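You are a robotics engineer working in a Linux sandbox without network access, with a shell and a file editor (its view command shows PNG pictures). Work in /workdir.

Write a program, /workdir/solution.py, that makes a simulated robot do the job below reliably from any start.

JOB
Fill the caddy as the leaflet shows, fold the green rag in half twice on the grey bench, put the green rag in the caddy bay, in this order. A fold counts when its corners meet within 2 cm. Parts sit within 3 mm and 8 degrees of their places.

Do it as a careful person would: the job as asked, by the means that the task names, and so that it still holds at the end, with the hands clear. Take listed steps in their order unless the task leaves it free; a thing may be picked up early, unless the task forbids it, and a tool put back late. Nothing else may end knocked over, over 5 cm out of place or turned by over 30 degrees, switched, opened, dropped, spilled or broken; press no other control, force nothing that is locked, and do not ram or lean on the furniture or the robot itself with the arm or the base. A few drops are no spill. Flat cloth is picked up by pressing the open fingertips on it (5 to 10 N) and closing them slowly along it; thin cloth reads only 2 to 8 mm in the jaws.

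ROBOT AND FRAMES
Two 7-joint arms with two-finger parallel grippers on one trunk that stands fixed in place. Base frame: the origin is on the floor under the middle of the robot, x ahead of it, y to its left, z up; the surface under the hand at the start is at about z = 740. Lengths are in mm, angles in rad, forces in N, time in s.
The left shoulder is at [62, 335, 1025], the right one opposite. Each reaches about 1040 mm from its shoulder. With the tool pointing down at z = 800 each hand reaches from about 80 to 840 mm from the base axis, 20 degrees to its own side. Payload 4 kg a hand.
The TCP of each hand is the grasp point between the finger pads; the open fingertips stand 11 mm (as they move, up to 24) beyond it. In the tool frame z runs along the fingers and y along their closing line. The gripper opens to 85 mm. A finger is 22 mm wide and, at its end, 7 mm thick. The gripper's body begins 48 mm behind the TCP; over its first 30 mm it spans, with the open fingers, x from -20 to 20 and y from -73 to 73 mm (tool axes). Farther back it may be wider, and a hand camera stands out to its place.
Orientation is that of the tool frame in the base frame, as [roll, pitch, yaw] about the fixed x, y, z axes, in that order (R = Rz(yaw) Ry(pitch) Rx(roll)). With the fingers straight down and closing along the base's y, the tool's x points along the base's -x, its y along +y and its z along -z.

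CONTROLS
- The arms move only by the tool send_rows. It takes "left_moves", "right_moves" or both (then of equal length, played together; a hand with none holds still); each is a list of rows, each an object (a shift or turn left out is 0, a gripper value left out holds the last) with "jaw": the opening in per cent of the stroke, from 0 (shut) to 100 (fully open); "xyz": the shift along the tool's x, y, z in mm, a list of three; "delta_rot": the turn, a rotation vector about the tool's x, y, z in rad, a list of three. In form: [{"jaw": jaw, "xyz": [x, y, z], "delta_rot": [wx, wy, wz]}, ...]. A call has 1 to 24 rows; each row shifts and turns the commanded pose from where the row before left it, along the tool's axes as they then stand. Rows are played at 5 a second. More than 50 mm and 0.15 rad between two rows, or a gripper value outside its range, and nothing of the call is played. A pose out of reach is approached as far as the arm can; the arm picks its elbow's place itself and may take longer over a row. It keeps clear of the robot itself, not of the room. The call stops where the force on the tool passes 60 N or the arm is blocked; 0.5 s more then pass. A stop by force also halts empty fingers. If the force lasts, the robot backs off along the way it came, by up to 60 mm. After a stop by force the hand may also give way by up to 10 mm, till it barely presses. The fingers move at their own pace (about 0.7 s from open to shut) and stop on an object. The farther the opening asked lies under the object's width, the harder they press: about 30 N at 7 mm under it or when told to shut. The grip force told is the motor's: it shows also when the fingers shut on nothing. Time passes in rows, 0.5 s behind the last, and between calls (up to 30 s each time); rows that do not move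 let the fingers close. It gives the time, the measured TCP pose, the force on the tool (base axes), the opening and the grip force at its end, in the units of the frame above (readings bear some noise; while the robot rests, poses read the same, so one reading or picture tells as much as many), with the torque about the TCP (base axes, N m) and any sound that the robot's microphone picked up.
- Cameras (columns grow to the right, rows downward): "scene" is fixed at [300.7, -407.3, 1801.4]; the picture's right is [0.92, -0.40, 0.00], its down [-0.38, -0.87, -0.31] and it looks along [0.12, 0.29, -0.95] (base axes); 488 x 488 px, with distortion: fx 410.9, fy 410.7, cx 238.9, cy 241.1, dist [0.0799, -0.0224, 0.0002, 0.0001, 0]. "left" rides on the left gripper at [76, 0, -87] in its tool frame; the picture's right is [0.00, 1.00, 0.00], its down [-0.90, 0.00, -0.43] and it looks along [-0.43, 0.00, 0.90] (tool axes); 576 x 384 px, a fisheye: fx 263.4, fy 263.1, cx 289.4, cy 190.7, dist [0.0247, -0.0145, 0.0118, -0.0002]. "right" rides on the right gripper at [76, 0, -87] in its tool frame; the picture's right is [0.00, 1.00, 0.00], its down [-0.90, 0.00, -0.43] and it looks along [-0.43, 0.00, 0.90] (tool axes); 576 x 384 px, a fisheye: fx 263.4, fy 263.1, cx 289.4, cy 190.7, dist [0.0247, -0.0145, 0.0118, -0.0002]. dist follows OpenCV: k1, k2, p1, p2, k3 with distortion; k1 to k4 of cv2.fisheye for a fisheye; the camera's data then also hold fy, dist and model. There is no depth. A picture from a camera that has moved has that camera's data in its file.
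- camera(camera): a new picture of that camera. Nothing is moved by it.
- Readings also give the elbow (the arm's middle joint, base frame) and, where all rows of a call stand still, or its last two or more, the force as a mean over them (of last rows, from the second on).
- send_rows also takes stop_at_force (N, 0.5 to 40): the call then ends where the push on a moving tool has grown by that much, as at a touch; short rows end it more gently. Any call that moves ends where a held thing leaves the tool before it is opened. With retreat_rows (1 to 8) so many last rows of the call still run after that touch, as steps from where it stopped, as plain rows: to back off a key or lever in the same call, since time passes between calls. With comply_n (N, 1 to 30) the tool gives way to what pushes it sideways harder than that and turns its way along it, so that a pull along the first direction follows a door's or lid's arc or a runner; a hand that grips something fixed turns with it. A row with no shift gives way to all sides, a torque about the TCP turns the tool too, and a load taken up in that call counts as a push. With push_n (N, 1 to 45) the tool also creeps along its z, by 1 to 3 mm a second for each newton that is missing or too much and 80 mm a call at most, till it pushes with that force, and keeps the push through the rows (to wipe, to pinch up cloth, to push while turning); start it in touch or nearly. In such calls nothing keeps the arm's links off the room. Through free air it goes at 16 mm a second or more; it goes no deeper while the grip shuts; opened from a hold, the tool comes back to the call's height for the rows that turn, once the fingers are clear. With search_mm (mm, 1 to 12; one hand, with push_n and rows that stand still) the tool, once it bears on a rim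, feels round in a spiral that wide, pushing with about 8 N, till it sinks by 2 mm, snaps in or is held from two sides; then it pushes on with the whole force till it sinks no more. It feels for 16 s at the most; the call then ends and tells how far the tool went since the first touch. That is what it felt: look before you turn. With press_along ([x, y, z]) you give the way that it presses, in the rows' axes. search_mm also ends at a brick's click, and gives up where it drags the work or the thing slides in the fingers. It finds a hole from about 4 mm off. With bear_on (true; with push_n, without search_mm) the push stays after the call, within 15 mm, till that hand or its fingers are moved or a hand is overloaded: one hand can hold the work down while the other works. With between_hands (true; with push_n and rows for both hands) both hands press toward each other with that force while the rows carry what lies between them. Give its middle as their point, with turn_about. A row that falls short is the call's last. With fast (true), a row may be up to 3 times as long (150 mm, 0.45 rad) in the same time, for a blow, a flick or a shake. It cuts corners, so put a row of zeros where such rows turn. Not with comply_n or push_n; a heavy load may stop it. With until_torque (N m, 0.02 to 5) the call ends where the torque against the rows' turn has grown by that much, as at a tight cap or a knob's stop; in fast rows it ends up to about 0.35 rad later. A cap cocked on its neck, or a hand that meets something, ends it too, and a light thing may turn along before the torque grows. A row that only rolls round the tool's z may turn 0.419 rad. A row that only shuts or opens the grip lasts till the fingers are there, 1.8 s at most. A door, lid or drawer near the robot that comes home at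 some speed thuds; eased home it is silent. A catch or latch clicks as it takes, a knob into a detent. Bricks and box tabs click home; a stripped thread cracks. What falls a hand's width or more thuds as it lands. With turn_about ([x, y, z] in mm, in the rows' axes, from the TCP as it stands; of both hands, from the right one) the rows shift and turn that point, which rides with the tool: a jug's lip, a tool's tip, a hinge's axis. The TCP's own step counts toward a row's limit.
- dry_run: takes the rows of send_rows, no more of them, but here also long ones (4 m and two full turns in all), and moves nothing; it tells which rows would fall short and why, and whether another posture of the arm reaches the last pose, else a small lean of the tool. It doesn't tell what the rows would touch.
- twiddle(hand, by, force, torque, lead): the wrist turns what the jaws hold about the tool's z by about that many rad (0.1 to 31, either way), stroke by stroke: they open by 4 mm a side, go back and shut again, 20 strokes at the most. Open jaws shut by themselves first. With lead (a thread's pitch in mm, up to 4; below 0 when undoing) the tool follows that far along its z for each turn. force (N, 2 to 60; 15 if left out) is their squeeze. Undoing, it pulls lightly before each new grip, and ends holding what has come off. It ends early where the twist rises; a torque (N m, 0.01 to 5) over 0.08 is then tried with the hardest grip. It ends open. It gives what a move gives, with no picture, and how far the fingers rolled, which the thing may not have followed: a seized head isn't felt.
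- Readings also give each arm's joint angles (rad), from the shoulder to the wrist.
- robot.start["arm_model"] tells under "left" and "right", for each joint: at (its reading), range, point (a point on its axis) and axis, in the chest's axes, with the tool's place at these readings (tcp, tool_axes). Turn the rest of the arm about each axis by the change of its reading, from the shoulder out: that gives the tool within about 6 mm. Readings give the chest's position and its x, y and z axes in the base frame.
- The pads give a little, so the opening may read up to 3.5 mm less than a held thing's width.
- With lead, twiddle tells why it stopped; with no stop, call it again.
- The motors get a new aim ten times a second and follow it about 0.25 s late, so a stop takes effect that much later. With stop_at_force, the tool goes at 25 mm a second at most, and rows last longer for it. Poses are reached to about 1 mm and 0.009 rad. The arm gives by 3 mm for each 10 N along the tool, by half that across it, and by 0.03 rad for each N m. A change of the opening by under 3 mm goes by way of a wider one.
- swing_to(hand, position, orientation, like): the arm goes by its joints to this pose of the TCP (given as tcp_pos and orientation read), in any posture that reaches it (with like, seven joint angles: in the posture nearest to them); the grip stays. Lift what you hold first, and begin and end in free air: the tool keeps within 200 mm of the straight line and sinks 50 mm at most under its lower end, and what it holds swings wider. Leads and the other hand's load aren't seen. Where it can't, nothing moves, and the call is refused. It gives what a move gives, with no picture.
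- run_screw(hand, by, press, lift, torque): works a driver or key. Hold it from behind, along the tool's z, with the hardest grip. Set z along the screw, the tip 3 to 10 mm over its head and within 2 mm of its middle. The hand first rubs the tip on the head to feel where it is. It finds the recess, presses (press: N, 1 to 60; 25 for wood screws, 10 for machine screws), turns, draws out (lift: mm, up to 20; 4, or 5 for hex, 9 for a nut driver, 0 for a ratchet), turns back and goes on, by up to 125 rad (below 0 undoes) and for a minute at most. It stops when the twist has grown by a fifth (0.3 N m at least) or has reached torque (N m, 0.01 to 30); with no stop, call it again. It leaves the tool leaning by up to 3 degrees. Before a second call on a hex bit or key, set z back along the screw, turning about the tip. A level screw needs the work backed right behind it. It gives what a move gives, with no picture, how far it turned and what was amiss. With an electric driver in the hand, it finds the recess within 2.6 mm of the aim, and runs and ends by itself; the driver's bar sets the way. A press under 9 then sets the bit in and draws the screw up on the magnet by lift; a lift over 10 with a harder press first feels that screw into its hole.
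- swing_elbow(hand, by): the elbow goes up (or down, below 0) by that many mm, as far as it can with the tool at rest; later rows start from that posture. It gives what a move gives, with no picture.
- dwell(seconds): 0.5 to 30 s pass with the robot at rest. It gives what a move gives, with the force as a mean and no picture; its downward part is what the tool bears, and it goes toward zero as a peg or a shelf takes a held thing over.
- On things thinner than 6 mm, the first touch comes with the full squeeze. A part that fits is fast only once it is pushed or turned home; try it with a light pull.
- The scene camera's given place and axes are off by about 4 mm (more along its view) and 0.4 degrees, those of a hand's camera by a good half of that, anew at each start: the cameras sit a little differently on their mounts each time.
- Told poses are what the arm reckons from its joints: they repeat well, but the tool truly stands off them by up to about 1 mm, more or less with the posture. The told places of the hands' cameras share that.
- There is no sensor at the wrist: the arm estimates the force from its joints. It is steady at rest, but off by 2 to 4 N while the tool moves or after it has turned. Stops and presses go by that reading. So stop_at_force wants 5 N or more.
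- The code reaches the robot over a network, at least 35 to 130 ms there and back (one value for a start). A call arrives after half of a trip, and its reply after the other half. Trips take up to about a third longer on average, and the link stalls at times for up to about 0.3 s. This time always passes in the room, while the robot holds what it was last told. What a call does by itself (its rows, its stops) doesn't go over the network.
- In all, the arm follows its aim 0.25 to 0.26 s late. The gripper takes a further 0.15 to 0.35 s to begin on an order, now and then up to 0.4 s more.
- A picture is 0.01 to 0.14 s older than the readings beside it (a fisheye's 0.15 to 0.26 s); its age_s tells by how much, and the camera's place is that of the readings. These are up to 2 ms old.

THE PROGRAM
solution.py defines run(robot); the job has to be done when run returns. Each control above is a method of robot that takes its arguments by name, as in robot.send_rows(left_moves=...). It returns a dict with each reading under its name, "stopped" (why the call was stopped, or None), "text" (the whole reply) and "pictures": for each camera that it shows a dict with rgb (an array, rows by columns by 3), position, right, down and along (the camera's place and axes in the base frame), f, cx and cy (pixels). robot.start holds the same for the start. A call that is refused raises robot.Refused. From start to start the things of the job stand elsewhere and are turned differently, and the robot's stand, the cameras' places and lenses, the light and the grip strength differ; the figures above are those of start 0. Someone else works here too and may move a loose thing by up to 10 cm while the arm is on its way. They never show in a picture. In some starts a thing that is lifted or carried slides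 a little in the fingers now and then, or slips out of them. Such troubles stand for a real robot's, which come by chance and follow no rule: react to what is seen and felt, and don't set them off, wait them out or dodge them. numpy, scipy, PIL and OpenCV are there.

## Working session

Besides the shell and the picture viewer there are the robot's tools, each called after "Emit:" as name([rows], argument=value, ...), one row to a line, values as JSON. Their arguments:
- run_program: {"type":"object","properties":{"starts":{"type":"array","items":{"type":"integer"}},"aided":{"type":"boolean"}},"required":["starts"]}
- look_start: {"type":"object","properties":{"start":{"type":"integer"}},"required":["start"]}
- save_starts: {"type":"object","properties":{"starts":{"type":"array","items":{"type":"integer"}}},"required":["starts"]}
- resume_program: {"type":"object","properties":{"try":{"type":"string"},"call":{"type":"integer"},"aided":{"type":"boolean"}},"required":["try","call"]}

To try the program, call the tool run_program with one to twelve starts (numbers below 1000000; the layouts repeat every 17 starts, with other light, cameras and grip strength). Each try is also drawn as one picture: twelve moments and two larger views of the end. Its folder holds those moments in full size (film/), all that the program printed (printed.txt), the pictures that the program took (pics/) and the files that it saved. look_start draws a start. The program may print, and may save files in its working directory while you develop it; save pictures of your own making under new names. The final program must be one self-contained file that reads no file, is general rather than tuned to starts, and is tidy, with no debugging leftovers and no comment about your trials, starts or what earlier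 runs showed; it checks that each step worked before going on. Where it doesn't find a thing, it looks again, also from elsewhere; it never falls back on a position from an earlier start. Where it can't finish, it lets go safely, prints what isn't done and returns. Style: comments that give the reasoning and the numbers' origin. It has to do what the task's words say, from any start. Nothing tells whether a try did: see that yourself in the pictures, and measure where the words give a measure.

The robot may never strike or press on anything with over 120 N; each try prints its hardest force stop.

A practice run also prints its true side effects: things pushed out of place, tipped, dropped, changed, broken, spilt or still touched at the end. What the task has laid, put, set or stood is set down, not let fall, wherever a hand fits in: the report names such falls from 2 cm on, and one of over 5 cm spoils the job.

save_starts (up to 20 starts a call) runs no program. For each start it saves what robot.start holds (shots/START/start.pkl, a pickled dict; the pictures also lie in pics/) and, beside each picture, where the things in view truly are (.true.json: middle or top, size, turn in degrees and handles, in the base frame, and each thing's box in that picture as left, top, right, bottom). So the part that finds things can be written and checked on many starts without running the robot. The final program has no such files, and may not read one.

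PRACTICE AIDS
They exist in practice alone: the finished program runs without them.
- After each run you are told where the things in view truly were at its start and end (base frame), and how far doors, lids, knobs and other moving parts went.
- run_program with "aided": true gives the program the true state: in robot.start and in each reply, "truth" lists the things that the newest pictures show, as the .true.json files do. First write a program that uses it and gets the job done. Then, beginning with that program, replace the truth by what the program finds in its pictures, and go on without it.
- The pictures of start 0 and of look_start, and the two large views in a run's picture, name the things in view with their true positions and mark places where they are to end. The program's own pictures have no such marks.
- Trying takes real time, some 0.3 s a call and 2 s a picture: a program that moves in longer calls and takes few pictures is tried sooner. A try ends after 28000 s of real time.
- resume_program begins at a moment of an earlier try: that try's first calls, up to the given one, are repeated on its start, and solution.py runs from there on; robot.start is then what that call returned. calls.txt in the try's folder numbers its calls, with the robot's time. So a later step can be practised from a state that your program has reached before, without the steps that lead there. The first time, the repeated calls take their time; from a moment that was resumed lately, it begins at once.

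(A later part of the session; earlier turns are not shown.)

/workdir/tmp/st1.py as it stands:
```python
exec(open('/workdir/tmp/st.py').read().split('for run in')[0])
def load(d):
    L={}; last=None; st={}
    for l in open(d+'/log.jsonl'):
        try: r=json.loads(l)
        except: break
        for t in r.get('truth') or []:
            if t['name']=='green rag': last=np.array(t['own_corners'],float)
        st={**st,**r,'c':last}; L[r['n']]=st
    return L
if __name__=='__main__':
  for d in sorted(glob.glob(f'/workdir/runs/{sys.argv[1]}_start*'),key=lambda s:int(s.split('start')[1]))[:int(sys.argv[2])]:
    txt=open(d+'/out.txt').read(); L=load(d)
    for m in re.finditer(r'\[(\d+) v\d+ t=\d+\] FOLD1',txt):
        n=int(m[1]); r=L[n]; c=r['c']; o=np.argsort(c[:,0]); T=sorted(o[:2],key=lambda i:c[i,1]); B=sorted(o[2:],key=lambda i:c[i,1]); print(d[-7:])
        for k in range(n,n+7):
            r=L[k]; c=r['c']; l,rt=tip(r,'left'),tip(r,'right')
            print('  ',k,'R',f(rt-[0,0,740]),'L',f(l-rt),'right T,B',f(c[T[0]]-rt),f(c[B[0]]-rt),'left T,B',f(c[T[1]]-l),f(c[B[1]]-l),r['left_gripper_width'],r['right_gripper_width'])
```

```bash
cd /workdir/dev; cat p10_geom.py p20_motion.py
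```

```text
import contextlib
import functools
import itertools

import cv2
import numpy as np
from scipy import ndimage
from scipy.optimize import least_squares
from scipy.spatial.transform import Rotation

AHEAD, LEFT, UP = np.eye(3)
BENCH = 740.0  # height of the bench top, as the task tells it
PATIENCE = 3000.0  # after so many seconds nothing is begun anew


# ---------------------------------------------------------------- geometry

def unit(v):
    v = np.asarray(v, float)
    return v / max(np.linalg.norm(v), 1e-12)


def norm(v):
    return float(np.linalg.norm(v))


def wrap(angle):
    return (angle + np.pi) % (2 * np.pi) - np.pi


def heading(angle):
    return np.array([np.cos(angle), np.sin(angle), 0.0])


def angle_of(v):
    return float(np.arctan2(v[1], v[0]))


def at_height(p, z):
    return np.array([p[0], p[1], z], float)


def turn(rotvec):
    return cv2.Rodrigues(np.asarray(rotvec, float))[0]


def rotvec_of(R):
    return Rotation.from_matrix(R).as_rotvec()


def tool_down(side, lean=0.0, roll=0.0):
    """Tool axes with the fingers down and the camera towards heading `side`.

    `lean` tips the wrist towards the camera's side, `roll` towards tool y.
    """
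    x = heading(side)
    R = np.column_stack([x, np.cross(-UP, x), -UP])
    return R @ turn([0, -lean, 0]) @ turn([roll, 0, 0])


class View:
    """One picture with its lens model."""

    def __init__(self, pic, mount=np.zeros(6)):
        self.rgb = np.ascontiguousarray(pic["rgb"])
        self.h, self.w = self.rgb.shape[:2]
        u, _, vt = np.linalg.svd(np.column_stack([pic["right"], pic["down"], pic["along"]]))
        self.told = np.array(pic["position"], float), u @ vt
        self.remount(mount)
        self.f = np.array([pic["f"], pic.get("fy", pic["f"])], float)
        self.c = np.array([pic["cx"], pic["cy"]], float)
        self.fisheye = pic.get("model") == "fisheye"
        self.k = np.array(pic.get("dist", np.zeros(5)), float)
        # 1 where the room shows: inside the lens's circle and not behind the robot.
        self.clear = (cv2.blur(self.rgb.max(2), (5, 5)) > 3).astype(np.float32)

    def remount(self, mount):
        """Correct the told place by a shift and a turn in the camera's own axes."""
        pos, R = self.told
        self.pos, self.R = pos + R @ mount[:3], R @ turn(mount[3:])

    def _bend(self, t):
        k, s = self.k, t * t
        if self.fisheye:
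            return t * (1 + s * (k[0] + s * (k[1] + s * (k[2] + s * k[3]))))
        return t * (1 + s * (k[0] + s * (k[1] + s * k[4])))

    def project(self, points):
        q = (np.asarray(points, float) - self.pos) @ self.R
        r = np.maximum(np.hypot(q[..., 0], q[..., 1]), 1e-9)
        t = np.minimum(np.arctan2(r, q[..., 2]), 1.6 if self.fisheye else 1.1)
        t = self._bend(t if self.fisheye else np.tan(t))
        return q[..., :2] * (t / r)[..., None] * self.f + self.c

    def rays(self, pixels):
        m = (np.asarray(pixels, float) - self.c) / self.f
        r = np.maximum(np.hypot(m[..., 0], m[..., 1]), 1e-9)
        t = r.copy()
        for _ in range(6):
            t = t * r / self._bend(t)
        t = t if self.fisheye else np.arctan(t)
        d = np.concatenate([m * (np.sin(t) / r)[..., None], np.cos(t)[..., None]], -1)
        return d @ self.R.T

    def on_plane(self, pixels, z):
        d = self.rays(pixels)
        return self.pos + d * ((z - self.pos[2]) / np.minimum(d[..., 2], -1e-3))[..., None]

    def hide(self, balls, margin=10):
        """Mark what balls (x, y, z, radius) cover, and a margin (px) round it."""
        for ball in balls:
            ray = ball[:3] - self.pos
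            if ray @ self.R[:, 2] > 0.35 * norm(ray) and norm(ray) > 1.5 * ball[3]:
                radius = self.f[0] * np.arcsin(ball[3] / norm(ray)) + margin
                cv2.circle(self.clear, self.project(ball[:3]).astype(int).tolist(), int(radius), 0, -1)

    def smooth(self):
        return cv2.GaussianBlur(self.rgb.astype(np.float32), (0, 0), 0.7)

    def tone(self):
        """Colour against the bench's: log ratios red/green and blue/green, and log brightness.

        Cast and exposure differ from camera to camera and the light falls off
        across the bench, so brightness is taken against the bench nearby.
        """
        red, green, blue = np.moveaxis(np.log(self.smooth + 40), 2, 0)
        tone = np.dstack([red - green, blue - green, (red + green + blue) / 3])
        spots = self.on_plane(np.dstack(np.meshgrid(np.arange(0, self.w, 4), np.arange(0, self.h, 4))), BENCH)
        small = tone[::4, ::4]
        bench = (np.abs(spots[..., :2] - [540, -120]) < [190, 500]).all(2) & (self.clear[::4, ::4] > 0)
        grey = np.array([0, 0, 5.1])
        for within in ([0.13, 0.16, 0.6], [0.06, 0.07, 0.45], [0.04, 0.05, 0.35]):
            like = bench & (np.abs(small - grey) < within).all(2)
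            grey = np.median(small[like], axis=0) if like.sum() > 30 else grey
        weight = like.astype(np.float32)
        light = cv2.GaussianBlur(weight * (small[..., 2] - grey[2]), (0, 0), 12)
        light /= cv2.GaussianBlur(weight, (0, 0), 12) + 0.01
        tone[..., 2] -= cv2.resize(light, (self.w, self.h))
        return (tone - grey).astype(np.float32)


def sample(image, pixels):
    """Bilinear values of an image at an array of (column, row) places."""
    pixels = np.asarray(pixels, np.float32)
    flat = pixels.reshape(-1, 2)
    width = 1024  # cv2.remap takes no map side of 32767 or more
    padded = np.zeros(((len(flat) // width + 1) * width, 2), np.float32)
    padded[:len(flat)] = flat
    out = cv2.remap(image, padded.reshape(-1, width, 2), None, cv2.INTER_LINEAR)
    out = out.reshape((-1,) + image.shape[2:])[:len(flat)]
    return out.reshape(pixels.shape[:-1] + image.shape[2:])


class Arm:
    """Kinematics of one arm from the model that the robot tells."""

    def __init__(self, model, chest, chest_axes):
        C = np.array(chest_axes, float).T
        self.q0 = np.array(model["at"], float)
        self.range = np.array(model["range"], float)
        self.points = np.array(model["point"], float) @ C.T + chest
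        self.axes = np.array([unit(a) for a in model["axis"]]) @ C.T
        self.tcp = C @ np.array(model["tcp"], float) + chest
        u, _, vt = np.linalg.svd(C @ np.array(model["tool_axes"], float).T)
        self.tool = u @ vt

    def forward(self, q):
        """TCP, tool axes, and each joint's point and axis."""
        R, t = np.eye(3), np.zeros(3)
        points, axes = np.empty((7, 3)), np.empty((7, 3))
        for i in range(7):
            points[i], axes[i] = R @ self.points[i] + t, R @ self.axes[i]
            step = turn(axes[i] * (q[i] - self.q0[i]))
            R, t = step @ R, step @ (t - points[i]) + points[i]
        return R @ self.tcp + t, R @ self.tool, points, axes

    def solve(self, p, R, q, upright=0.0, steps=40):
        """Joint angles near q for a pose, or None.

        With `upright` the spare freedom is used to raise the elbow.
        """
        q = np.array(q, float)
        low, high = self.range[:, 0] + 0.04, self.range[:, 1] - 0.04
        for i in range(steps):
            at, axes_at, points, axes = self.forward(q)
            error = np.concatenate([(p - at) / 300, cv2.Rodrigues(R @ axes_at.T)[0].ravel()])
            free = upright if i < steps - 8 else 0.0
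            if norm(error) < 1e-3 and not free:
                return q
            J = np.vstack([np.cross(axes, at - points).T / 300, axes.T])
            inverse = J.T @ np.linalg.inv(J @ J.T + 1e-3 * np.eye(6))
            dq = inverse @ error
            if free:
                rise = np.zeros(7)
                rise[:3] = np.cross(axes[:3], points[3] - points[:3])[:, 2] / 300
                dq += free * (np.eye(7) - inverse @ J) @ rise
            q = np.clip(q + dq * min(1.0, 0.4 / max(np.abs(dq).max(), 1e-9)), low, high)
        return None


# --------------------------------------------------------------- obstacles

class Box:
    def __init__(self, foot, size, axes=np.eye(3)):
        self.half, self.axes = np.array(size, float) / 2, axes
        self.middle = foot + axes[:, 2] * self.half[2]

    def distance(self, points):
        d = np.abs((points - self.middle) @ self.axes) - self.half
        return np.linalg.norm(np.maximum(d, 0), axis=-1) + np.minimum(d.max(-1), 0)


class Rod:
    def __init__(self, foot, axis, length, radius):
        self.axis, self.half, self.radius = axis, length / 2, radius
        self.middle = foot + axis * self.half

    def distance(self, points):
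        along = (points - self.middle) @ self.axis
        out = np.linalg.norm(points - self.middle - along[..., None] * self.axis, axis=-1)
        a, b = np.abs(along) - self.half, out - self.radius
        return np.hypot(np.maximum(a, 0), np.maximum(b, 0)) + np.minimum(np.maximum(a, b), 0)


class Room:
    """What is known to stand about, as named lists of solids."""

    def __init__(self):
        self.solids = {}

    def gap(self, balls, touching=()):
        """Least distance of balls (x, y, z, radius) from the solids, and whose it is."""
        gaps = [(float((solid.distance(balls[..., :3]) - balls[..., 3]).min()), name)
                for name, solids in self.solids.items() if name not in touching
                for solid in solids]
        return min(gaps, default=(np.inf, None))


# ------------------------------------------------------------------ motion

class Trouble(Exception):
    """A step went wrong in a way that calls for a new look and a new try."""


class Blocked(Trouble):
    """A move cannot be made; nothing has moved."""


def toward(way, angle):
    """The level rotation vector that tips fingers which point down towards a way."""
    return np.cross(way, UP) * angle


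def split_pose(R):
    """Tool axes as (level rotation vector that tips the tool, camera side)."""
    axis = np.cross(-UP, R[:, 2])
    tip = unit(axis) * np.arctan2(norm(axis), -R[2, 2])
    return tip, angle_of(turn(-tip) @ R[:, 0])


def join_pose(tip, side):
    return turn(tip) @ tool_down(side)


def finger_length(width):
    """How far the fingertips stand beyond the TCP: 11 mm open, 24 mm shut, on an arc."""
    return float(np.interp(width, [0, 20, 42, 65, 85], [24.5, 24, 22.5, 18, 11]))


def gripper_balls(width):
    """The hand as balls (x, y, z, radius) in the tool frame, fingers first."""
    end, y = finger_length(width), width / 2
    half = [(x, y + 3.5, end - d, 3.5) for x in (-7.5, 0, 7.5) for d in (3.5, 11, 19, 27, 35)]
    for x in (-7, 7):  # the links bulge outwards behind the 38 mm long pads
        half += [(x, y + 8, end - 46, 9), (x, y + 17, end - 61, 13), (x, y / 2 + 35, end - 78, 14),
                 (x, 54, -78, 17)]
    half += [(0, 24, -68, 20), (56, 25, -153, 29)]
    body = [(0, 0, -68, 20), (0, 0, -108, 41), (0, 0, -145, 41), (0, 0, -185, 39),
            (0, 0, -225, 39), (0, 0, -265, 41), (0, 0, -310, 48),
            (83, 0, -100, 21), (55, 0, -115, 20), (56, 0, -153, 29), (-45, 0, -104, 21)]
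    half = np.array(half, float)
    return np.vstack([half, half * [1, -1, 1, 1], body])


class Goal:
    """A pose that a hand passes, with the speed (mm/s), opening and clearance of the way there."""

    def __init__(self, p, R=None, jaw=None, speed=220.0, clearance=None):
        self.p, self.R, self.jaw, self.speed = np.array(p, float), R, jaw, speed
        self.clearance = clearance


class Hand:
    STROKE = 85.0
    UPPER, FORE, WRIST = 420.8, 314.4, 309.5  # link lengths of the told arm model
    SHUT = finger_length(0)

    def __init__(self, rig, name):
        self.rig, self.name = rig, name
        start = rig.robot.start
        self.arm = Arm(start["arm_model"][name], np.array(start["chest position"]),
                       start["chest axes"])
        self.shoulder = self.arm.points[1]
        self.mount = np.zeros(6)  # how its camera sits off the told place
        self.load = np.empty((0, 4))  # what it holds, as balls in the tool frame

    def read(self, key):
        return np.array(self.rig.readings[f"{self.name}_{key}"], float)

    p = property(lambda self: self.read("tcp_pos"))
    R = property(lambda self: Rotation.from_euler("xyz", self.read("orientation")).as_matrix())
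    q = property(lambda self: self.read("joint angles"))
    force = property(lambda self: self.read("force"))
    width = property(lambda self: float(self.read("gripper_width")))
    tip = property(lambda self: self.p + self.SHUT * self.R[:, 2])
    side = property(lambda self: split_pose(self.R)[1])

    def bearing(self, p):
        return angle_of(np.asarray(p) - self.shoulder)

    def elbow(self, wrist):
        """The elbow's highest place for a place of the wrist."""
        line = wrist - self.shoulder
        d = np.clip(norm(line), 150, self.UPPER + self.FORE - 1)
        along = (d * d + self.UPPER ** 2 - self.FORE ** 2) / (2 * d)
        u = unit(line)
        return self.shoulder + along * u + np.sqrt(self.UPPER ** 2 - along ** 2) * unit(UP - u[2] * u)

    def ease(self, p, R):
        """Least margin (rad) that the elbow-up posture keeps at a pose.

        Outside it the wrist flips over or a joint meets its stop (the told
        ranges, less a little), and the arm then swings its elbow into the room.
        """
        wrist = p - self.WRIST * R[:, 2]
        line = wrist - self.shoulder
        if not 200 < norm(line) < self.UPPER + self.FORE - 1:
            return -1.0
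        elbow = self.elbow(wrist)
        along = unit(wrist - elbow)
        across = heading(angle_of(line) + np.pi / 2)
        fold = np.arccos(along @ unit(elbow - self.shoulder))
        bend = np.arccos(np.clip(R[:, 2] @ along, -1, 1))
        swivel = np.arctan2(R[:, 2] @ across, R[:, 2] @ np.cross(across, along))
        roll = np.arctan2(along @ R[:, 1], along @ R[:, 0])
        return float(min(fold - 0.4, 2.4 - fold, bend - 0.25, 1.97 - bend, 1.5 - abs(swivel),
                         2.75 - abs(roll), (norm(line[:2]) - 130) / 200,
                         (norm((p - 110 * R[:, 2] - self.shoulder)[:2]) - 150) / 200))

    def posture(self, p, R):
        """The elbow-up joint angles for a pose, or None if it is out of reach."""
        seed = [self.arm.axes[0, 2] * self.bearing(p - self.WRIST * R[:, 2]),
                0.6, 0.0, 1.3, 0.0, 1.2, 0.0]
        _, axes, _, joint_axes = self.arm.forward(seed)
        seed[6] = np.sign(joint_axes[6, 2]) * wrap(split_pose(R)[1] - split_pose(axes)[1])
        return self.arm.solve(p, R, seed, upright=0.5)

    def balls(self, p, R, width, elbow=None, laden=True):
        """Hand, load and arm as balls in the base frame; the elbow is up unless it is given."""
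        hand = np.vstack([gripper_balls(width)] + [self.load] * laden)
        hand[:, :3] = p + hand[:, :3] @ R.T
        wrist = p - self.WRIST * R[:, 2]
        elbow = self.elbow(wrist) if elbow is None else elbow
        return np.vstack([hand, np.linspace([*wrist, 46], [*elbow, 50], 8),
                          np.linspace([*elbow, 52], [*self.shoulder, 52], 9)])

    body = property(lambda self: self.balls(self.p, self.R, self.width, self.read("elbow")))

    def raise_elbow(self):
        """Move by move the elbow drifts sideways, in the end into the wall."""
        if norm(self.read("elbow") - self.elbow(self.p - self.WRIST * self.R[:, 2])) > 55:
            with contextlib.suppress(Trouble):
                self.rig.call("swing_elbow", hand=self.name, by=200)

    def least_lean(self, place, side, along=None, tilt=np.zeros(3)):
        """The most upright pose with this camera side that the arm takes easily.

        `place` gives the TCP for given tool axes. The tool is tipped by `tilt`
        and leans in the upright plane of heading `along` (else of the shoulder).
        """
        along = self.bearing(place(tool_down(side))) if along is None else along
        for lean in sorted(np.arange(-0.9, 0.91, 0.03), key=abs):
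            R = join_pose(tilt + toward(heading(along), lean), side)
            if self.ease(place(R), R) > 0.08:
                return place(R), R
        raise Blocked(f"the {self.name} hand cannot reach {np.round(place(tool_down(side)))}")

    def tip_at(self, point, side=None, speed=200.0, jaw=None, **leaning):
        """The goal that brings the shut fingertips to a point."""
        pose = self.least_lean(lambda R: point - self.SHUT * R[:, 2],
                               self.side if side is None else side, **leaning)
        return Goal(*pose, jaw=jaw, speed=speed)

    def shifted(self, by, speed=200.0, jaw=None):
        """The goal that shifts the fingertips and turns the tool no more than it must."""
        try:
            return self.tip_at(self.tip + by, speed=speed, jaw=jaw, tilt=split_pose(self.R)[0])
        except Blocked:
            return Goal(self.p + by, jaw=jaw, speed=speed)

    def aim(self, target, distance, side):
        """The goal from which the camera sees a target clear of the fingers."""
        camera, sight = np.array([76, 0, -87.0]), np.array([-np.sin(0.1), 0, np.cos(0.1)])
        return Goal(*self.least_lean(lambda R: target - R @ (camera + distance * sight), side))

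    def legs(self, goals):
        """Start and end of each leg as (place, tip, side).

        Turns go round the way that keeps the last joint off its stops, which
        lie where the camera faces the shoulder.
        """
        q = self.q
        _, R, _, axes = self.arm.forward(np.append(q[:6], 0.0))
        mid = self.bearing(self.p) + wrap(split_pose(R)[1] - self.bearing(self.p))
        wound = mid - q[6] * float(axes[6] @ R[:, 2])
        last = (self.p, split_pose(self.R)[0], wound + wrap(self.side - wound))
        out = []
        for goal in goals:
            tip, side = last[1:]
            if goal.R is not None:
                tip, side = split_pose(goal.R)
                mid = self.bearing(goal.p - self.WRIST * goal.R[:, 2])
                near = last[2] + wrap(side - last[2])
                side = near if abs(near - last[2]) < 0.3 else mid + wrap(side - mid)
            out.append((last, (goal.p, tip, side)))
            last = out[-1][1]
        return out

    def go(self, *goals, **options):
        return self.rig.go({self: goals}, **options)

    def highest(self, p, R, limit):
        """The highest place over p, up to a limit, at which the arm still takes these axes."""
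        places = (at_height(p, z) for z in np.arange(limit, p[2], -15))
        return next((place for place in places if self.ease(place, R) > 0), p)

    def travel(self, goal, jaw=None):
        """Go to a goal by the lowest way that is free: up, across and down."""
        self.raise_elbow()
        low, high = sorted((self.p[2], goal.p[2]))
        inner = at_height((self.p + goal.p) / 2 * [1, 0.7, 0], low)  # room to turn in, off the wall
        for clearance, detour, rise in itertools.product((12, 3), (0, 1), (0, 35, 80, 130, 190)):
            stops = [(inner, self.R), (inner, goal.R)] * detour + [(goal.p, goal.R)]
            route = [Goal(self.highest(self.p, self.R, high + rise), speed=150)]
            route += [Goal(self.highest(p, R, high + rise), R, jaw, clearance=clearance) for p, R in stops]
            with contextlib.suppress(Blocked):
                return self.go(*route, Goal(goal.p, goal.R, speed=120))
        raise Blocked(f"the {self.name} hand finds no way to {np.round(goal.p)}")

    def view(self, target, distance, sides):
        """Look at a target with the camera on the first of these sides that can be reached."""
        for side in sides:
            with contextlib.suppress(Blocked):
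                self.travel(self.aim(target, distance, side))
                return self.look()
        raise Blocked(f"the {self.name} hand cannot look at {np.round(target)}")

    def grip(self, width):
        return self.rig.send({self: [{"jaw": 100 * width / self.STROKE}]})

    def look(self):
        self.rig.wait(0.5)  # a picture is up to 0.26 s older than its pose
        view = View(self.rig.call("camera", camera=self.name)["pictures"][self.name], self.mount)
        view.hide(self.body[:len(gripper_balls(0))], 5)
        view.hide(next(hand for hand in self.rig.hands if hand is not self).body)
        return view


class Rig:
    """The robot: both hands, the latest readings and what it knows of the room."""

    def __init__(self, robot):
        self.robot = robot
        self.readings = dict(robot.start)
        self.left, self.right = Hand(self, "left"), Hand(self, "right")
        self.hands = (self.left, self.right)
        self.room = Room()

    def call(self, control, **arguments):
        try:
            reply = getattr(self.robot, control)(**arguments)
        except self.robot.Refused as refusal:
            raise Trouble(f"{control} was refused: {refusal}") from None
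        self.readings.update(reply)
        return reply

    def wait(self, seconds):
        self.call("dwell", seconds=seconds)

    def send(self, rows, **options):
        """Play rows, 24 to a call; gives the reason of a stop, or None."""
        for i in range(0, max(map(len, rows.values())), 24):
            moves = {hand.name + "_moves": r[i:i + 24] for hand, r in rows.items()}
            stopped = self.call("send_rows", **moves, **options)["stopped"]
            if stopped:
                return stopped
        return None

    def gap(self, moving, touching=()):
        """Least clearance, and from what, of the moving hands {hand: balls}."""
        a, b = (moving[hand] if hand in moving else hand.body for hand in self.hands)
        between = np.linalg.norm(a[:, None, :3] - b[:, :3], axis=2) - a[:, None, 3] - b[:, 3]
        return min((float(between.min()) - 10, "other arm"),
                   self.room.gap(np.vstack(list(moving.values())), touching))

    def path(self, plan):
        """Row by row, poses {hand: (p, R, width)} through goals, and the clearance asked there."""
        legs = {hand: hand.legs(goals) for hand, goals in plan.items()}
        width = {hand: hand.width for hand in plan}
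        for i in range(len(next(iter(plan.values())))):
            count = 1
            for hand, goals in plan.items():
                a, b = legs[hand][i]
                turning = np.hypot(norm(b[1] - a[1]), b[2] - a[2])
                step = min(goals[i].speed / 5, 48.0)  # 5 rows a second, 50 mm and 0.15 rad a row
                count = max(count, int(np.ceil(max(norm(b[0] - a[0]) / step, turning / 0.125))))
                width[hand] = width[hand] if goals[i].jaw is None else goals[i].jaw
            for t in np.arange(1, count + 1) / count:
                poses = {}
                for hand in plan:
                    p, tip, side = (a + t * (b - a) for a, b in zip(*legs[hand][i]))
                    poses[hand] = (p, join_pose(tip, side), width[hand])
                yield poses, next(iter(plan.values()))[i].clearance

    def rows(self, plan, touching=()):
        """The rows for a plan; raises Blocked if hand or arm would hit something on it.

        The arm follows rows with the least turn of its joints, which foretells the elbow's way.
        """
        before = {hand: (hand.p, hand.R, hand.width) for hand in plan}
        joints = {hand: hand.q for hand in plan}
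        least = min(self.gap({hand: hand.body for hand in plan}, touching)[0] - 1, 0)
        rows = {hand: [] for hand in plan}
        for poses, clearance in self.path(plan):
            moving = {}
            for hand, (p, R, width) in poses.items():
                q = hand.arm.solve(p, R, joints[hand])
                if q is None and clearance is not None:
                    raise Blocked("the way is out of reach")
                joints[hand] = joints[hand] if q is None else q
                moving[hand] = hand.balls(p, R, width, hand.arm.forward(joints[hand])[2][3])
                p0, R0, width0 = before[hand]
                row = {"xyz": (R0.T @ (p - p0)).tolist(), "delta_rot": rotvec_of(R0.T @ R).tolist()}
                rows[hand].append(row if width == width0 else {**row, "jaw": 100 * width / Hand.STROKE})
            gap, name = self.gap(moving, touching)
            if gap < (least if clearance is None else clearance):
                raise Blocked(f"the way is blocked by the {name}")
            before = poses
        return rows

    def go(self, plan, touching=(), **options):
        """Lead one or both hands through their goals; gives the reason of a stop asked for."""
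        stopped = self.send(self.rows(plan, touching), **options)
        if stopped and "stop_at_force" not in options:
            raise Trouble(stopped)
        if not stopped and any(norm(hand.p - goals[-1].p) > 25 for hand, goals in plan.items()):
            raise Trouble("a move fell short")
        return stopped
```

```bash
cd /workdir/dev; cat p38_site.py; cat /tmp/bl.py; cat ../tmp/st4.py; cat ../tmp/cv.py; cat var.sh mk.sh ed.py; ls /workdir
```

```text
# ---------------------------------------------------------------- the site

class Site:
    """The bench and what stands on it, as the hands' cameras find them."""

    def __init__(self, rig):
        self.rig, self.solids = rig, rig.room.solids
        self.parts = [Part(name) for name in SHAPES]
        self.caddy = None
        self.filled = []  # names of the parts that sit in their holes
        # The arms stand on a plate as high as the bench.
        self.solids["robot"] = [Rod(at_height(hand.shoulder, BENCH), UP, 200, 52) for hand in rig.hands]
        self.solids["robot"].append(Box([35, 0, BENCH - 40], [260, 920, 40]))

    def survey(self):
        rig = self.rig
        for hand in rig.hands:
            self.go_home(hand)
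        left, right = rig.left.look(), rig.right.look()
        self.find_bench(left, right)
        self.find_caddy(right)
        views = self.overview()
        self.find_leaflet(views)
        self.calibrate(rig.right, [right] + views)
        self.go_home(rig.right, -450)
        self.calibrate(rig.left, [left])
        self.go_home(rig.left)
        self.find_bench(left, right)

    def go_home(self, hand, y=None):
        """High over the bench's middle, elbow up and the camera facing ahead."""
        y = (300 if hand is self.rig.left else -300) if y is None else y
        hand.travel(hand.tip_at(np.array([450.0, y, 1060.0]), 0.0), jaw=Hand.STROKE)
        q = hand.posture(hand.p, hand.R)
        if q is not None and np.abs(q - hand.q).max() > 0.8:
            self.rig.call("swing_to", hand=hand.name, position=hand.p.tolist(),
                          orientation=hand.read("orientation").tolist(), like=q.tolist())

    def retreat(self, but=None):
        """Bring the hands home from wherever they are; what blocks them is left in short steps."""
        hands = [hand for hand in reversed(self.rig.hands) if hand is not but]
        for _ in range(8):
            for hand in [hand for hand in hands if hand.tip[2] > BENCH + 40]:
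                with contextlib.suppress(Trouble):
                    self.go_home(hand)
                    hands.remove(hand)
            if not hands:
                return
            for hand in hands:
                other = next(other for other in self.rig.hands if other is not hand)
                away, back = unit((hand.p - other.p) * [1, 1, 0]), -hand.R[:, 2]
                for way in (back + away / 3, UP, UP + away, away, unit(hand.shoulder - hand.p)):
                    with contextlib.suppress(Trouble):
                        hand.go(hand.shifted(50 * unit(way), 120), touching=["bench", "bay"])
                        break

    def looks(self, hand, places, distance, sides):
        """Views of places (behind the bench's front, y), as far as the hand can take them."""
        for x, y in places:
            with contextlib.suppress(Blocked):
                yield hand.view(np.array([self.front + x, y, BENCH]), distance, sides)

    def find_bench(self, left, right):
        """Each edge is sought outwards from under the hands."""
        self.front = 440 - bench_edge(left, np.array([440, 80, BENCH]), -AHEAD, 300 * LEFT)
        self.left = 300 + bench_edge(left, np.array([self.front + 15, 300, BENCH]), LEFT, 200 * AHEAD)
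        self.wall = -480 - bench_edge(right, np.array([self.front + 15, -480, BENCH]), -LEFT, 280 * AHEAD)
        # The bench is 830 mm deep; a table as high adjoins it from 245 mm behind its front.
        self.solids.update({
            "bench": [Box([self.front + 415, (self.left + self.wall) / 2, BENCH - 40],
                          [830, self.left - self.wall, 40])],
            "next table": [Box([self.front + 645, self.left + 405, BENCH - 40], [800, 800, 40])],
            "wall": [Box([700, self.wall - 50, 0], [2000, 100, 2500])],
            # Other people's things lie at the back and on that table; the hands keep off both.
            "clutter": [Box([self.front + 665, (self.left + self.wall) / 2, BENCH], [330, self.left - self.wall, 100]),
                        Box([self.front + 670, self.left + 470, BENCH], [700, 600, 40])]})

    def set_caddy(self, R, t):
        self.caddy = Caddy(R, t)
        self.solids.update(self.caddy.solids())
        for part in self.parts:
            if part.name in self.filled:
                part.foot, part.axis = self.caddy.seat(part.name), UP
                self.note(part)

    def find_caddy(self, *views):
        """Find the caddy anywhere on the bench: in the views given, else in new ones.

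        The holes tell its ends apart. Once those are known, its outline will do.
        """
        shape, yaws = Caddy.shape(), np.arange(60) * np.pi / 30
        if self.caddy:
            shape, yaws = Caddy.shape(Caddy.HOLES), self.caddy.yaw + np.arange(-10, 11) * np.pi / 30
        fresh = self.looks(self.rig.right, ((200, -120), (130, -20), (300, -260)), 430, (0.0, 0.7, -0.7))
        for view in itertools.chain(views, fresh):
            seen, R, t = hunt([view], shape, np.array([self.front + 240, -100, 0]), (210, 330), yaws)
            if seen > 0.55:
                return self.set_caddy(R, t)
        raise Trouble("the caddy is not in view")

    def track_caddy(self, view):
        """Follow the caddy's small shifts; tells whether it is still there."""
        _, R, t = settle([view], Caddy.shape(self.filled), self.caddy.R, self.caddy.t)
        there = evidence([view], Caddy.shape(Caddy.HOLES), R, t)[0] > 0.35
        if there:
            self.set_caddy(R, t)
        return there

    def overview(self, sides=(0.0, 0.7, -0.7)):
        """Four views of the bench's right half; the last ones also show the leaflet's foot."""
        y = self.caddy.t[1]
        places = ((110, y - 170), (110, self.wall + 180), (310, self.wall + 180), (340, y - 130))
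        return list(self.looks(self.rig.right, places, 410, sides))

    def find_leaflet(self, views):
        fresh = self.looks(self.rig.right, ((380, -150), (380, -300)), 480, (0.0, 0.7, -0.7))
        for group in itertools.chain([views], ([view] for view in fresh)):
            seen, R, t = hunt(group, leaflet_shape(), np.array([self.front + 400, -200, 0]), (160, 300),
                              np.linspace(-0.7, 0.7, 23))
            if seen > 0.4:
                leaning = R @ axes_along(LEAFLET_UP)
                self.solids["leaflet"] = [Box(t + 20 * leaning[:, 0], [40, 420, 297], leaning),
                                          Box(t + 120 * R[:, 0], [150, 420, 100], R)]
                return
        raise Trouble("the leaflet is not in view")

    def calibrate(self, hand, views):
        """Find how a camera sits on its mount: only then do all its views of the caddy agree.

        The views turn and shift, as turning about one point would leave the camera's roll open.
        """
        for distance, side, y in ((300, -1.4, 40), (220, 1.4, -40)):
            target = self.caddy.point(-100, y, Caddy.DECK)
            views = views + [hand.view(target, distance, hand.bearing(target) + side * np.array([1, 0.6, 0]))]
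        R, t = self.caddy.R, self.caddy.t

        def pose(x):
            for view in views:
                view.remount(x[3:])
            return turn(UP * x[2]) @ R, t + [x[0], x[1], 0]

        # The task tells the mounts' errors: some 2 mm, more along the view, and 0.25 degrees.
        shape = Caddy.shape(self.filled)
        x = fit(views, shape, pose, np.array([10, 10, 0.1, 3, 3, 5, 0.004, 0.004, 0.004]), (7, 5, 3, 2))
        if min(evidence([view], shape, *pose(x))[0] for view in views[-2:]) < 0.4:
            raise Trouble("the caddy has moved between two pictures")
        hand.mount = x[3:]
        self.set_caddy(*pose(x))

    def note(self, part):
        """Enter a part, as it now stands, among the obstacles."""
        self.solids[part.name] = [] if part.foot is None else part.solids()

    def seated(self, part, *views):
        """Whether a part shows in its hole, which leaves it no room to be 3 mm or 8 degrees off."""
        places = [lattice(self.caddy.seat(part.name) + z * UP, 2, 1) for z in (-1.5, 0, 1.5)]
        return search(views, part.shape.sunk(), [np.eye(3)], np.vstack(places), 2)[0] > 0.3

    def spot_parts(self, parts, views, near=None):
        """Find parts in some views; the grey bottle comes last, as its cap is like the others'."""
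        def allowed(points):
            taken = [solid.distance(points) < 6 for name in (*SHAPES, "leaflet")
                     for solid in self.solids.get(name, [])]
            return (((near or self.solids["bench"][0]).distance(points * [1, 1, 0] + BENCH * UP) < 25)
                    & (points[..., 0] < self.front + 560) & ~np.any(taken, axis=0))

        for part in parts:
            self.solids.pop(part.name, None)
        for part in sorted(parts, key=lambda part: part.name == "grey bottle"):
            part.find(views, allowed, self.caddy)
            if part.seen > Part.SEEN:
                self.note(part)

    def find_parts(self):
        """Find all loose parts. Doubtful ones get a closer look, missing ones a look from elsewhere."""
        hand, parts = self.rig.right, [part for part in self.parts if part.name not in self.filled]
        for attempt, sides in enumerate(((0.0, 0.7, -0.7), (1.4, 0.7, 0.0), (-1.4, -0.7, 0.0))):
            views = self.overview(sides)
            if attempt:
                places = ((300, self.caddy.t[1] + 80), (110, self.caddy.t[1] + 80))
                views += self.looks(hand, places, 410, sides)
            elif not self.track_caddy(views[0]):
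                self.find_caddy(*views[:1])
            self.spot_parts(parts, views)
            if "board" not in self.solids:
                self.find_board(views)
            for part in parts:
                if part.foot is not None and part.seen < Part.SURE:
                    place = [part.middle[:2] - [self.front, 0]]
                    close = [view for side in (-1, 1) for view in self.looks(
                        hand, place, 300, hand.bearing(part.foot) + side * np.array([1.2, 0.6, 0]))]
                    self.spot_parts([part], close or views, Rod(at_height(part.middle, BENCH), UP, 1, 55))
            parts = [part for part in parts if part.seen <= Part.SEEN]
            for part in parts:
                part.foot = None
            if not parts:
                return

    def find_board(self, views):
        """The brush starts in a socket near the middle of the bottle board."""
        brush = next(part for part in self.parts if part.name == "brush")
        if brush.seen > Part.SEEN:
            seen, R, t = hunt(views, board_shape(), brush.foot, 15, np.arange(30) * np.pi / 30)
            self.solids["board"] = [Box(t, [190, 130, Part.BOARD], R)] * (seen > 0.4)
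            self.solids["socket"] = [Rod(brush.foot, UP, 18, 10)]

    def free_spots(self, near):
        """Bare places on the bench to set a part down, the nearest first."""
        spots = lattice(np.array([self.front + 280, self.wall + 330, BENCH]), (215, 240), 24)
        others = [solid for name, solids in self.solids.items() if name != "bench" for solid in solids]
        spots = spots[np.min([solid.distance(spots + 5 * UP) for solid in others], axis=0) > 48]
        return spots[np.argsort(np.linalg.norm(spots - near, axis=1))]
exec(open('/tmp/flip.py').read().split("if __name__=='__main__':\n  for d,L,a,b")[0])
d='/workdir/runs/060_start51'; L=load(d); rig,w=mk(d,L[274]); left=rig.left
def slanted(point,way,slant,askew,width=0):
    R=join_pose(toward(-way,slant),angle_of(way)-np.pi/2)@turn([0,askew,0]); return point-R@[0,-width/2,finger_length(width)],R
hang=113
for k,l in enumerate(ns['_LAY']):
    rig.room.solids.clear(); site=true_site(rig,k); caddy=site.caddy; F,H=site.front,site.left
    way=max((heading(caddy.yaw + j * np.pi / 2) for j in (1, -1)), key=lambda u: u @ heading(0.4))
    stops = [(-160, hang + 45), (-160, hang + 12), (-85, hang + 5), (-40, hang - 22), (15, 48),(hang - RAG / 4 - 14, 15)]
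    row=[]
    for a in np.arange(0,0.71,0.1):
        P=[slanted(caddy.bay+x*way+z*UP,way,0,a) for x,z in stops]
        e=min(left.ease(*p) for p in P); g=min(rig.room.gap(left.balls(*p,32),['bay','bench']) for p in P)
        ok=[t for t in np.arange(0.6,1.6,0.05) if all(left.ease(*slanted(np.array([F+125,H+y,BENCH+z]),LEFT,t,a,wd))>0.04 for y,z,wd in ((60,-45,80),(7,-45,80),(5,2,80),(5,2,0)))]
        row.append(f"{'ok' if e>0.04 else '--'}/{g[0]:3.0f}{g[1][:2]}/{max(ok):.2f}")
    print(f'{k:2d}',F,H,caddy.bay[:2].round(),' '.join(row))
for run in ('059','060'):
  for d in sorted(glob.glob(f'/workdir/runs/{run}_start*')):
    try: txt=open(d+'/out.txt').read(); L=load(d)
    except: continue
    for m in re.finditer(r'\[(\d+) v\d+ t=\d+\] (BAY|STOWED)(.*)',txt):
        r=L[int(m[1])]; R=Rotation.from_euler('xyz',r['left_orientation']).as_matrix(); print(d[-2:],int(d[-2:])%17,m[2],'%.2f'%R[2,0],m[3][:8] if m[2]!='BAY' else '',end=' | ' if m[2]=='BAY' else '\n')
exec(open('/workdir/tmp/st1.py').read().split("if __name__")[0])
for run in sys.argv[1].split(','):
  for d in sorted(glob.glob(f'/workdir/runs/{run}_start*'),key=lambda s:int(s.split('start')[1])):
    if len(sys.argv)>2 and d.split('start')[1] not in sys.argv[2:]: continue
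    try: txt=open(d+'/out.txt').read(); L=load(d)
    except: continue
    for m in re.finditer(r'\[(\d+) v\d+ t=\d+\] (FOLD1|F2 \(|F2 \[|STOWED)(.*)',txt):
        n=int(m[1]); r=L[n]; c=r['c']
        if m[2]=='FOLD1':
            o=np.argsort(c[:,0]); T=sorted(o[:2],key=lambda i:c[i,1]); B=sorted(o[2:],key=lambda i:c[i,1]); ids=[B[0],T[0],T[1],B[1]]
        elif m[2][:2]=='F2': a=n
        else:
            print(d[-7:]); last=None
            for k in range(a+1,n+1):
                r=L[k]; c=r['c']
                if r['control']!='send_rows': continue
                R=Rotation.from_euler('xyz',r['left_orientation']).as_matrix(); v=R[:,0]*[1,1,0]; v/=np.linalg.norm(v); u=np.cross([0,0,1],v)
                if k<=a+3: q=(c[ids]-L[a]['c'][ids[0]]*[1,1,0]-[0,0,740]); print('  ',k-a,'w',r['left_gripper_width'],'abs',*[f(x) for x in q])
                else: q=(c[ids]-tip(r,'left'))@np.column_stack([v,u,[0,0,1]]); print('  ',k-a,'w',r['left_gripper_width'],'h%.0f'%(tip(r,'left')[2]-740),*[f(x) for x in q],'len',f(np.linalg.norm(q,axis=1)))
# rectified crops round the corners: usage cv.py run kind
import sys,glob,re,pickle,json; sys.path.insert(0,'/workdir/dev')
ns={}
for fn in 'p10_geom p20_motion p30_sight p35_things p38_site p50_rag'.split(): exec(compile(open(f'/workdir/dev/{fn}.py').read(),fn,'exec'),ns)
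globals().update({k:v for k,v in ns.items() if not k.startswith('__')})
def pics(runs,kind):
  for run in runs:
    for d in sorted(glob.glob(f'/workdir/runs/{run}_start*'),key=lambda s:int(s.split('start')[1])):
        try: txt=open(d+'/out.txt').read()
        except: continue
        for m in re.finditer(r'\[(\d+) v(\d+) t=\d+\] ('+kind+')',txt):
            k=int(m[2])+(kind in('off','STOWED')); f=glob.glob(f'{d}/v{k:03d}_*.pkl')
            if not f: continue
            pic,truth,r=pickle.load(open(f[0],'rb')); t=[t for t in truth or [] if t['name']=='green rag']
            if not t: continue
            yield d.split('/')[-1]+f'/{k}',View(pic,r['mount']),np.array(t[0]['own_corners'],float),t[0]
def rect(view,c,z,half,px):
    s=np.arange(-half,half,1/px); X,Y=np.meshgrid(-s,-s,indexing='ij')
    return sample(view.rgb,view.project(np.dstack([c[0]+X,c[1]+Y,z+0*X])))
if __name__=='__main__':
    kind=sys.argv[2]; half=float(sys.argv[3]); px=float(sys.argv[4]); cols=int(sys.argv[5]); ims=[]
    for name,view,c,t in pics(sys.argv[1].split(','),kind):
        mid=c.mean(0) if half<80 else np.array(t['centre']); z=np.median(c[:,2]); im=rect(view,mid,z,half,px).copy()
        im=np.clip(im*(170/np.percentile(im,90)),0,255).astype(np.uint8)
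        for i in np.argsort(c[:,2]):
            p=view.on_plane(view.project(c[i]),z); q=(int((mid[1]-p[1]+half)*px),int((mid[0]-p[0]+half)*px)); cv2.circle(im,q,2,(255,0,0),-1)
        d=np.linalg.norm(c[:,None,:2]-c[None,:,:2],axis=2).max()
        cv2.putText(im,f'{name[9:]} {d:.0f}',(3,12),0,0.45,(255,255,0),1); ims.append(im)
    while len(ims)%cols: ims.append(0*ims[0])
    cv2.imwrite('/workdir/tmp/a.png',np.vstack([np.hstack(ims[i:i+cols]) for i in range(0,len(ims),cols)])[...,::-1])
cd /workdir/dev; echo "VAR=$1" > var.py; shift; ./mk.sh p10_geom.py p20_motion.py dbg.py arm.py var.py "$@"
#!/bin/bash
cd /workdir/dev; cat "$@" > ../solution.py; python3 -c "import ast;ast.parse(open('/workdir/solution.py').read())"
def sub(f,a,b):
    s=open(f).read(); assert s.count(a)==1,(f,a,s.count(a)); open(f,'w').write(s.replace(a,b))
def between(f,a,b,new):
    s=open(f).read(); i=s.index(a); j=s.index(b,i) if b else len(s); open(f,'w').write(s[:i]+new+s[j:])
__pycache__
dev
pics
runs
shots
solution.py
start0
tmp
```

```bash
cd /workdir/dev; sed -n 1,75p p35_things.py; cat /tmp/flip.py | head -60; cd ..; export OMP_NUM_THREADS=1; python3 tmp/st2.py 059,060; python3 tmp/cv.py 059,060 STOWED 120 1.25 5
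```

```text
# ------------------------------------------------------------- the things

class Caddy:
    """The caddy: x runs from the deck with the holes to the bay. Sizes are from close pictures."""

    DECK, FLOOR, RIM = 24.0, 6.0, 34.0
    HOLES = {"grey bottle": (-136, 66, 12.8), "brown bottle": (-136, 0, 12.8),
             "orange bottle": (-136, -66, 12.8), "brush": (-56, -4, 4.55),
             "cup": (-78, 48, 22.3), "jar": (-78, -48, 18.3)}

    def __init__(self, R, t):
        self.R, self.t = R, t

    @classmethod
    def shape(cls, filled=()):
        shape = Flat()
        for name, (x, y, radius) in cls.HOLES.items():
            if name not in filled:
                shape.bore(np.array([x, y, cls.DECK]), radius)
        shape.border([-165, -98, cls.DECK], [-165, 98, cls.DECK], AHEAD, "wood")
        shape.border([165, -98, cls.RIM], [165, 98, cls.RIM], -AHEAD, "wood", 28)
        for y in (-105, 105):
            shape.border([-158, y, cls.DECK], [-50, y, cls.DECK], -y * LEFT, "wood")
            shape.border([-25, y, cls.RIM], [158, y, cls.RIM], -y * LEFT, "wood", 28)
        return shape

    def point(self, x, y, z=0.0):
        return self.t + self.R @ [x, y, z]

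    def hole(self, name):
        """The middle of a hole's mouth."""
        return self.point(*self.HOLES[name][:2], self.DECK)

    def seat(self, name):
        """Where a part's foot stands in its hole."""
        return self.point(*self.HOLES[name][:2], self.FLOOR)

    def covers(self, points, margin=0.0):
        """Whether points lie over the bay, which is 192 by 196 mm inside."""
        return (np.abs((points - self.bay) @ self.R)[..., :2] < np.add([96, 98], margin)).all(-1)

    def gap(self, points):
        return Box(self.t, [330, 210, self.RIM], self.R).distance(points)

    yaw = property(lambda self: angle_of(self.R[:, 0]))
    bay = property(lambda self: self.point(62, 0, self.FLOOR))
    left = property(lambda self: self.t[1] + np.abs(self.R[1]) @ [165, 105, 0])

    def solids(self):
        def box(x, y, *size):
            return Box(self.point(x, y), size, self.R)

        return {"deck": [box(-103, 0, 124, 210, self.DECK)], "bay": [box(62, 0, 206, 210, self.FLOOR)],
                "caddy's wall": [box(x, 0, 7, 210, self.RIM) for x in (-37.5, 161.5)]
                + [box(62, y, 206, 7, self.RIM) for y in (-101.5, 101.5)]}


# The leaflet is an A3 sheet that leans back; its frame lies at the middle of its foot.
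LEAFLET_UP = unit([134, 0, 265])


def leaflet_shape():
    """The sheet's borders and those of the two brown drawings at its foot."""
    def spot(right, up):
        return up * LEAFLET_UP - right * LEFT

    shape = Flat()
    for paint, corners in (("white", [(-210, 100), (-210, 0), (210, 0), (210, 100)]),
                           ("print", [(20, 110), (20, 15), (182, 15), (182, 110)]),
                           ("print", [(-190, 85), (-160, 17), (-12, 57)])):
        for a, b in zip(corners, corners[1:]):
            shape.border(spot(*a), spot(*b), spot(a[1] - b[1], b[0] - a[0]), paint, 22)
    return shape
import sys,glob,re,json,pickle; sys.path.insert(0,'/workdir/dev')
exec(open('/workdir/tmp/st1.py').read().split("if __name__")[0])
ns={}
for fn in 'p10_geom p20_motion p30_sight p35_things p38_site p50_rag t_site'.split(): exec(compile(open(f'/workdir/dev/{fn}.py').read(),fn,'exec'),ns)
globals().update({k:v for k,v in ns.items() if not k.startswith('__')})
class Rb:
    class Refused(Exception): pass
def mk(d,r):
    rb=Rb(); rb.start=pickle.load(open(d+'/start.pkl','rb')); rig=Rig(rb); rig.readings.update(r); site=true_site(rig,int(d.split('start')[1])%17); return rig,RagWork(rig,site)
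def predict(rig,hand,goals):
    q=hand.q; qs=[]
    for poses,_ in rig.path({hand:goals}):
        p,R,w=poses[hand]; q2=hand.arm.solve(p,R,q); q=q if q2 is None else q2; qs.append(q)
    return np.array(qs)
def draws(run):
  for d in sorted(glob.glob(f'/workdir/runs/{run}_start*')):
    txt=open(d+'/out.txt').read(); L=load(d); last=None
    for m in re.finditer(r'\[(\d+) v\d+ t=\d+\] (pinch|drawn)',txt):
        if m[2]=='pinch': last=int(m[1])
        else: yield d,L,last,int(m[1])
if __name__=='__main__':
  for d,L,a,b in draws('059'):
    rig,w=mk(d,L[a]); left=w.left; front=w.site.front
    aside = min(335, w.high - w.low - 100)
    run = np.array([max(np.sqrt(450 ** 2 - aside ** 2), w.near + 250 - front), aside, 0])
    edge, brink = (np.array([x, w.low + 60, BENCH]) for x in (front, w.brink))
    over, side = np.array([w.near + 110, w.mid, 960]), angle_of(run)
    lift = [left.shifted(30 * UP + 30 * unit(over - left.tip), 100)]
    qs=predict(rig,left,[*lift, left.tip_at(over), left.tip_at(edge + [110, 40, 400], side),left.tip_at(brink + 390 * UP, side), left.tip_at(brink + 150 * UP, side, 240),left.tip_at(edge + 0.25 * run + 80 * UP, side), left.tip_at(edge + run + 25 * UP, side)])
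    print(d[-2:],a,'q0',np.round(left.q[:3],1).tolist(),'pred',np.round(qs[-1,:3],1).tolist(),'minq2 %.2f'%qs[:,1].min(),'real',np.round(L[b]['left_joint angles'][:3],1).tolist())
```

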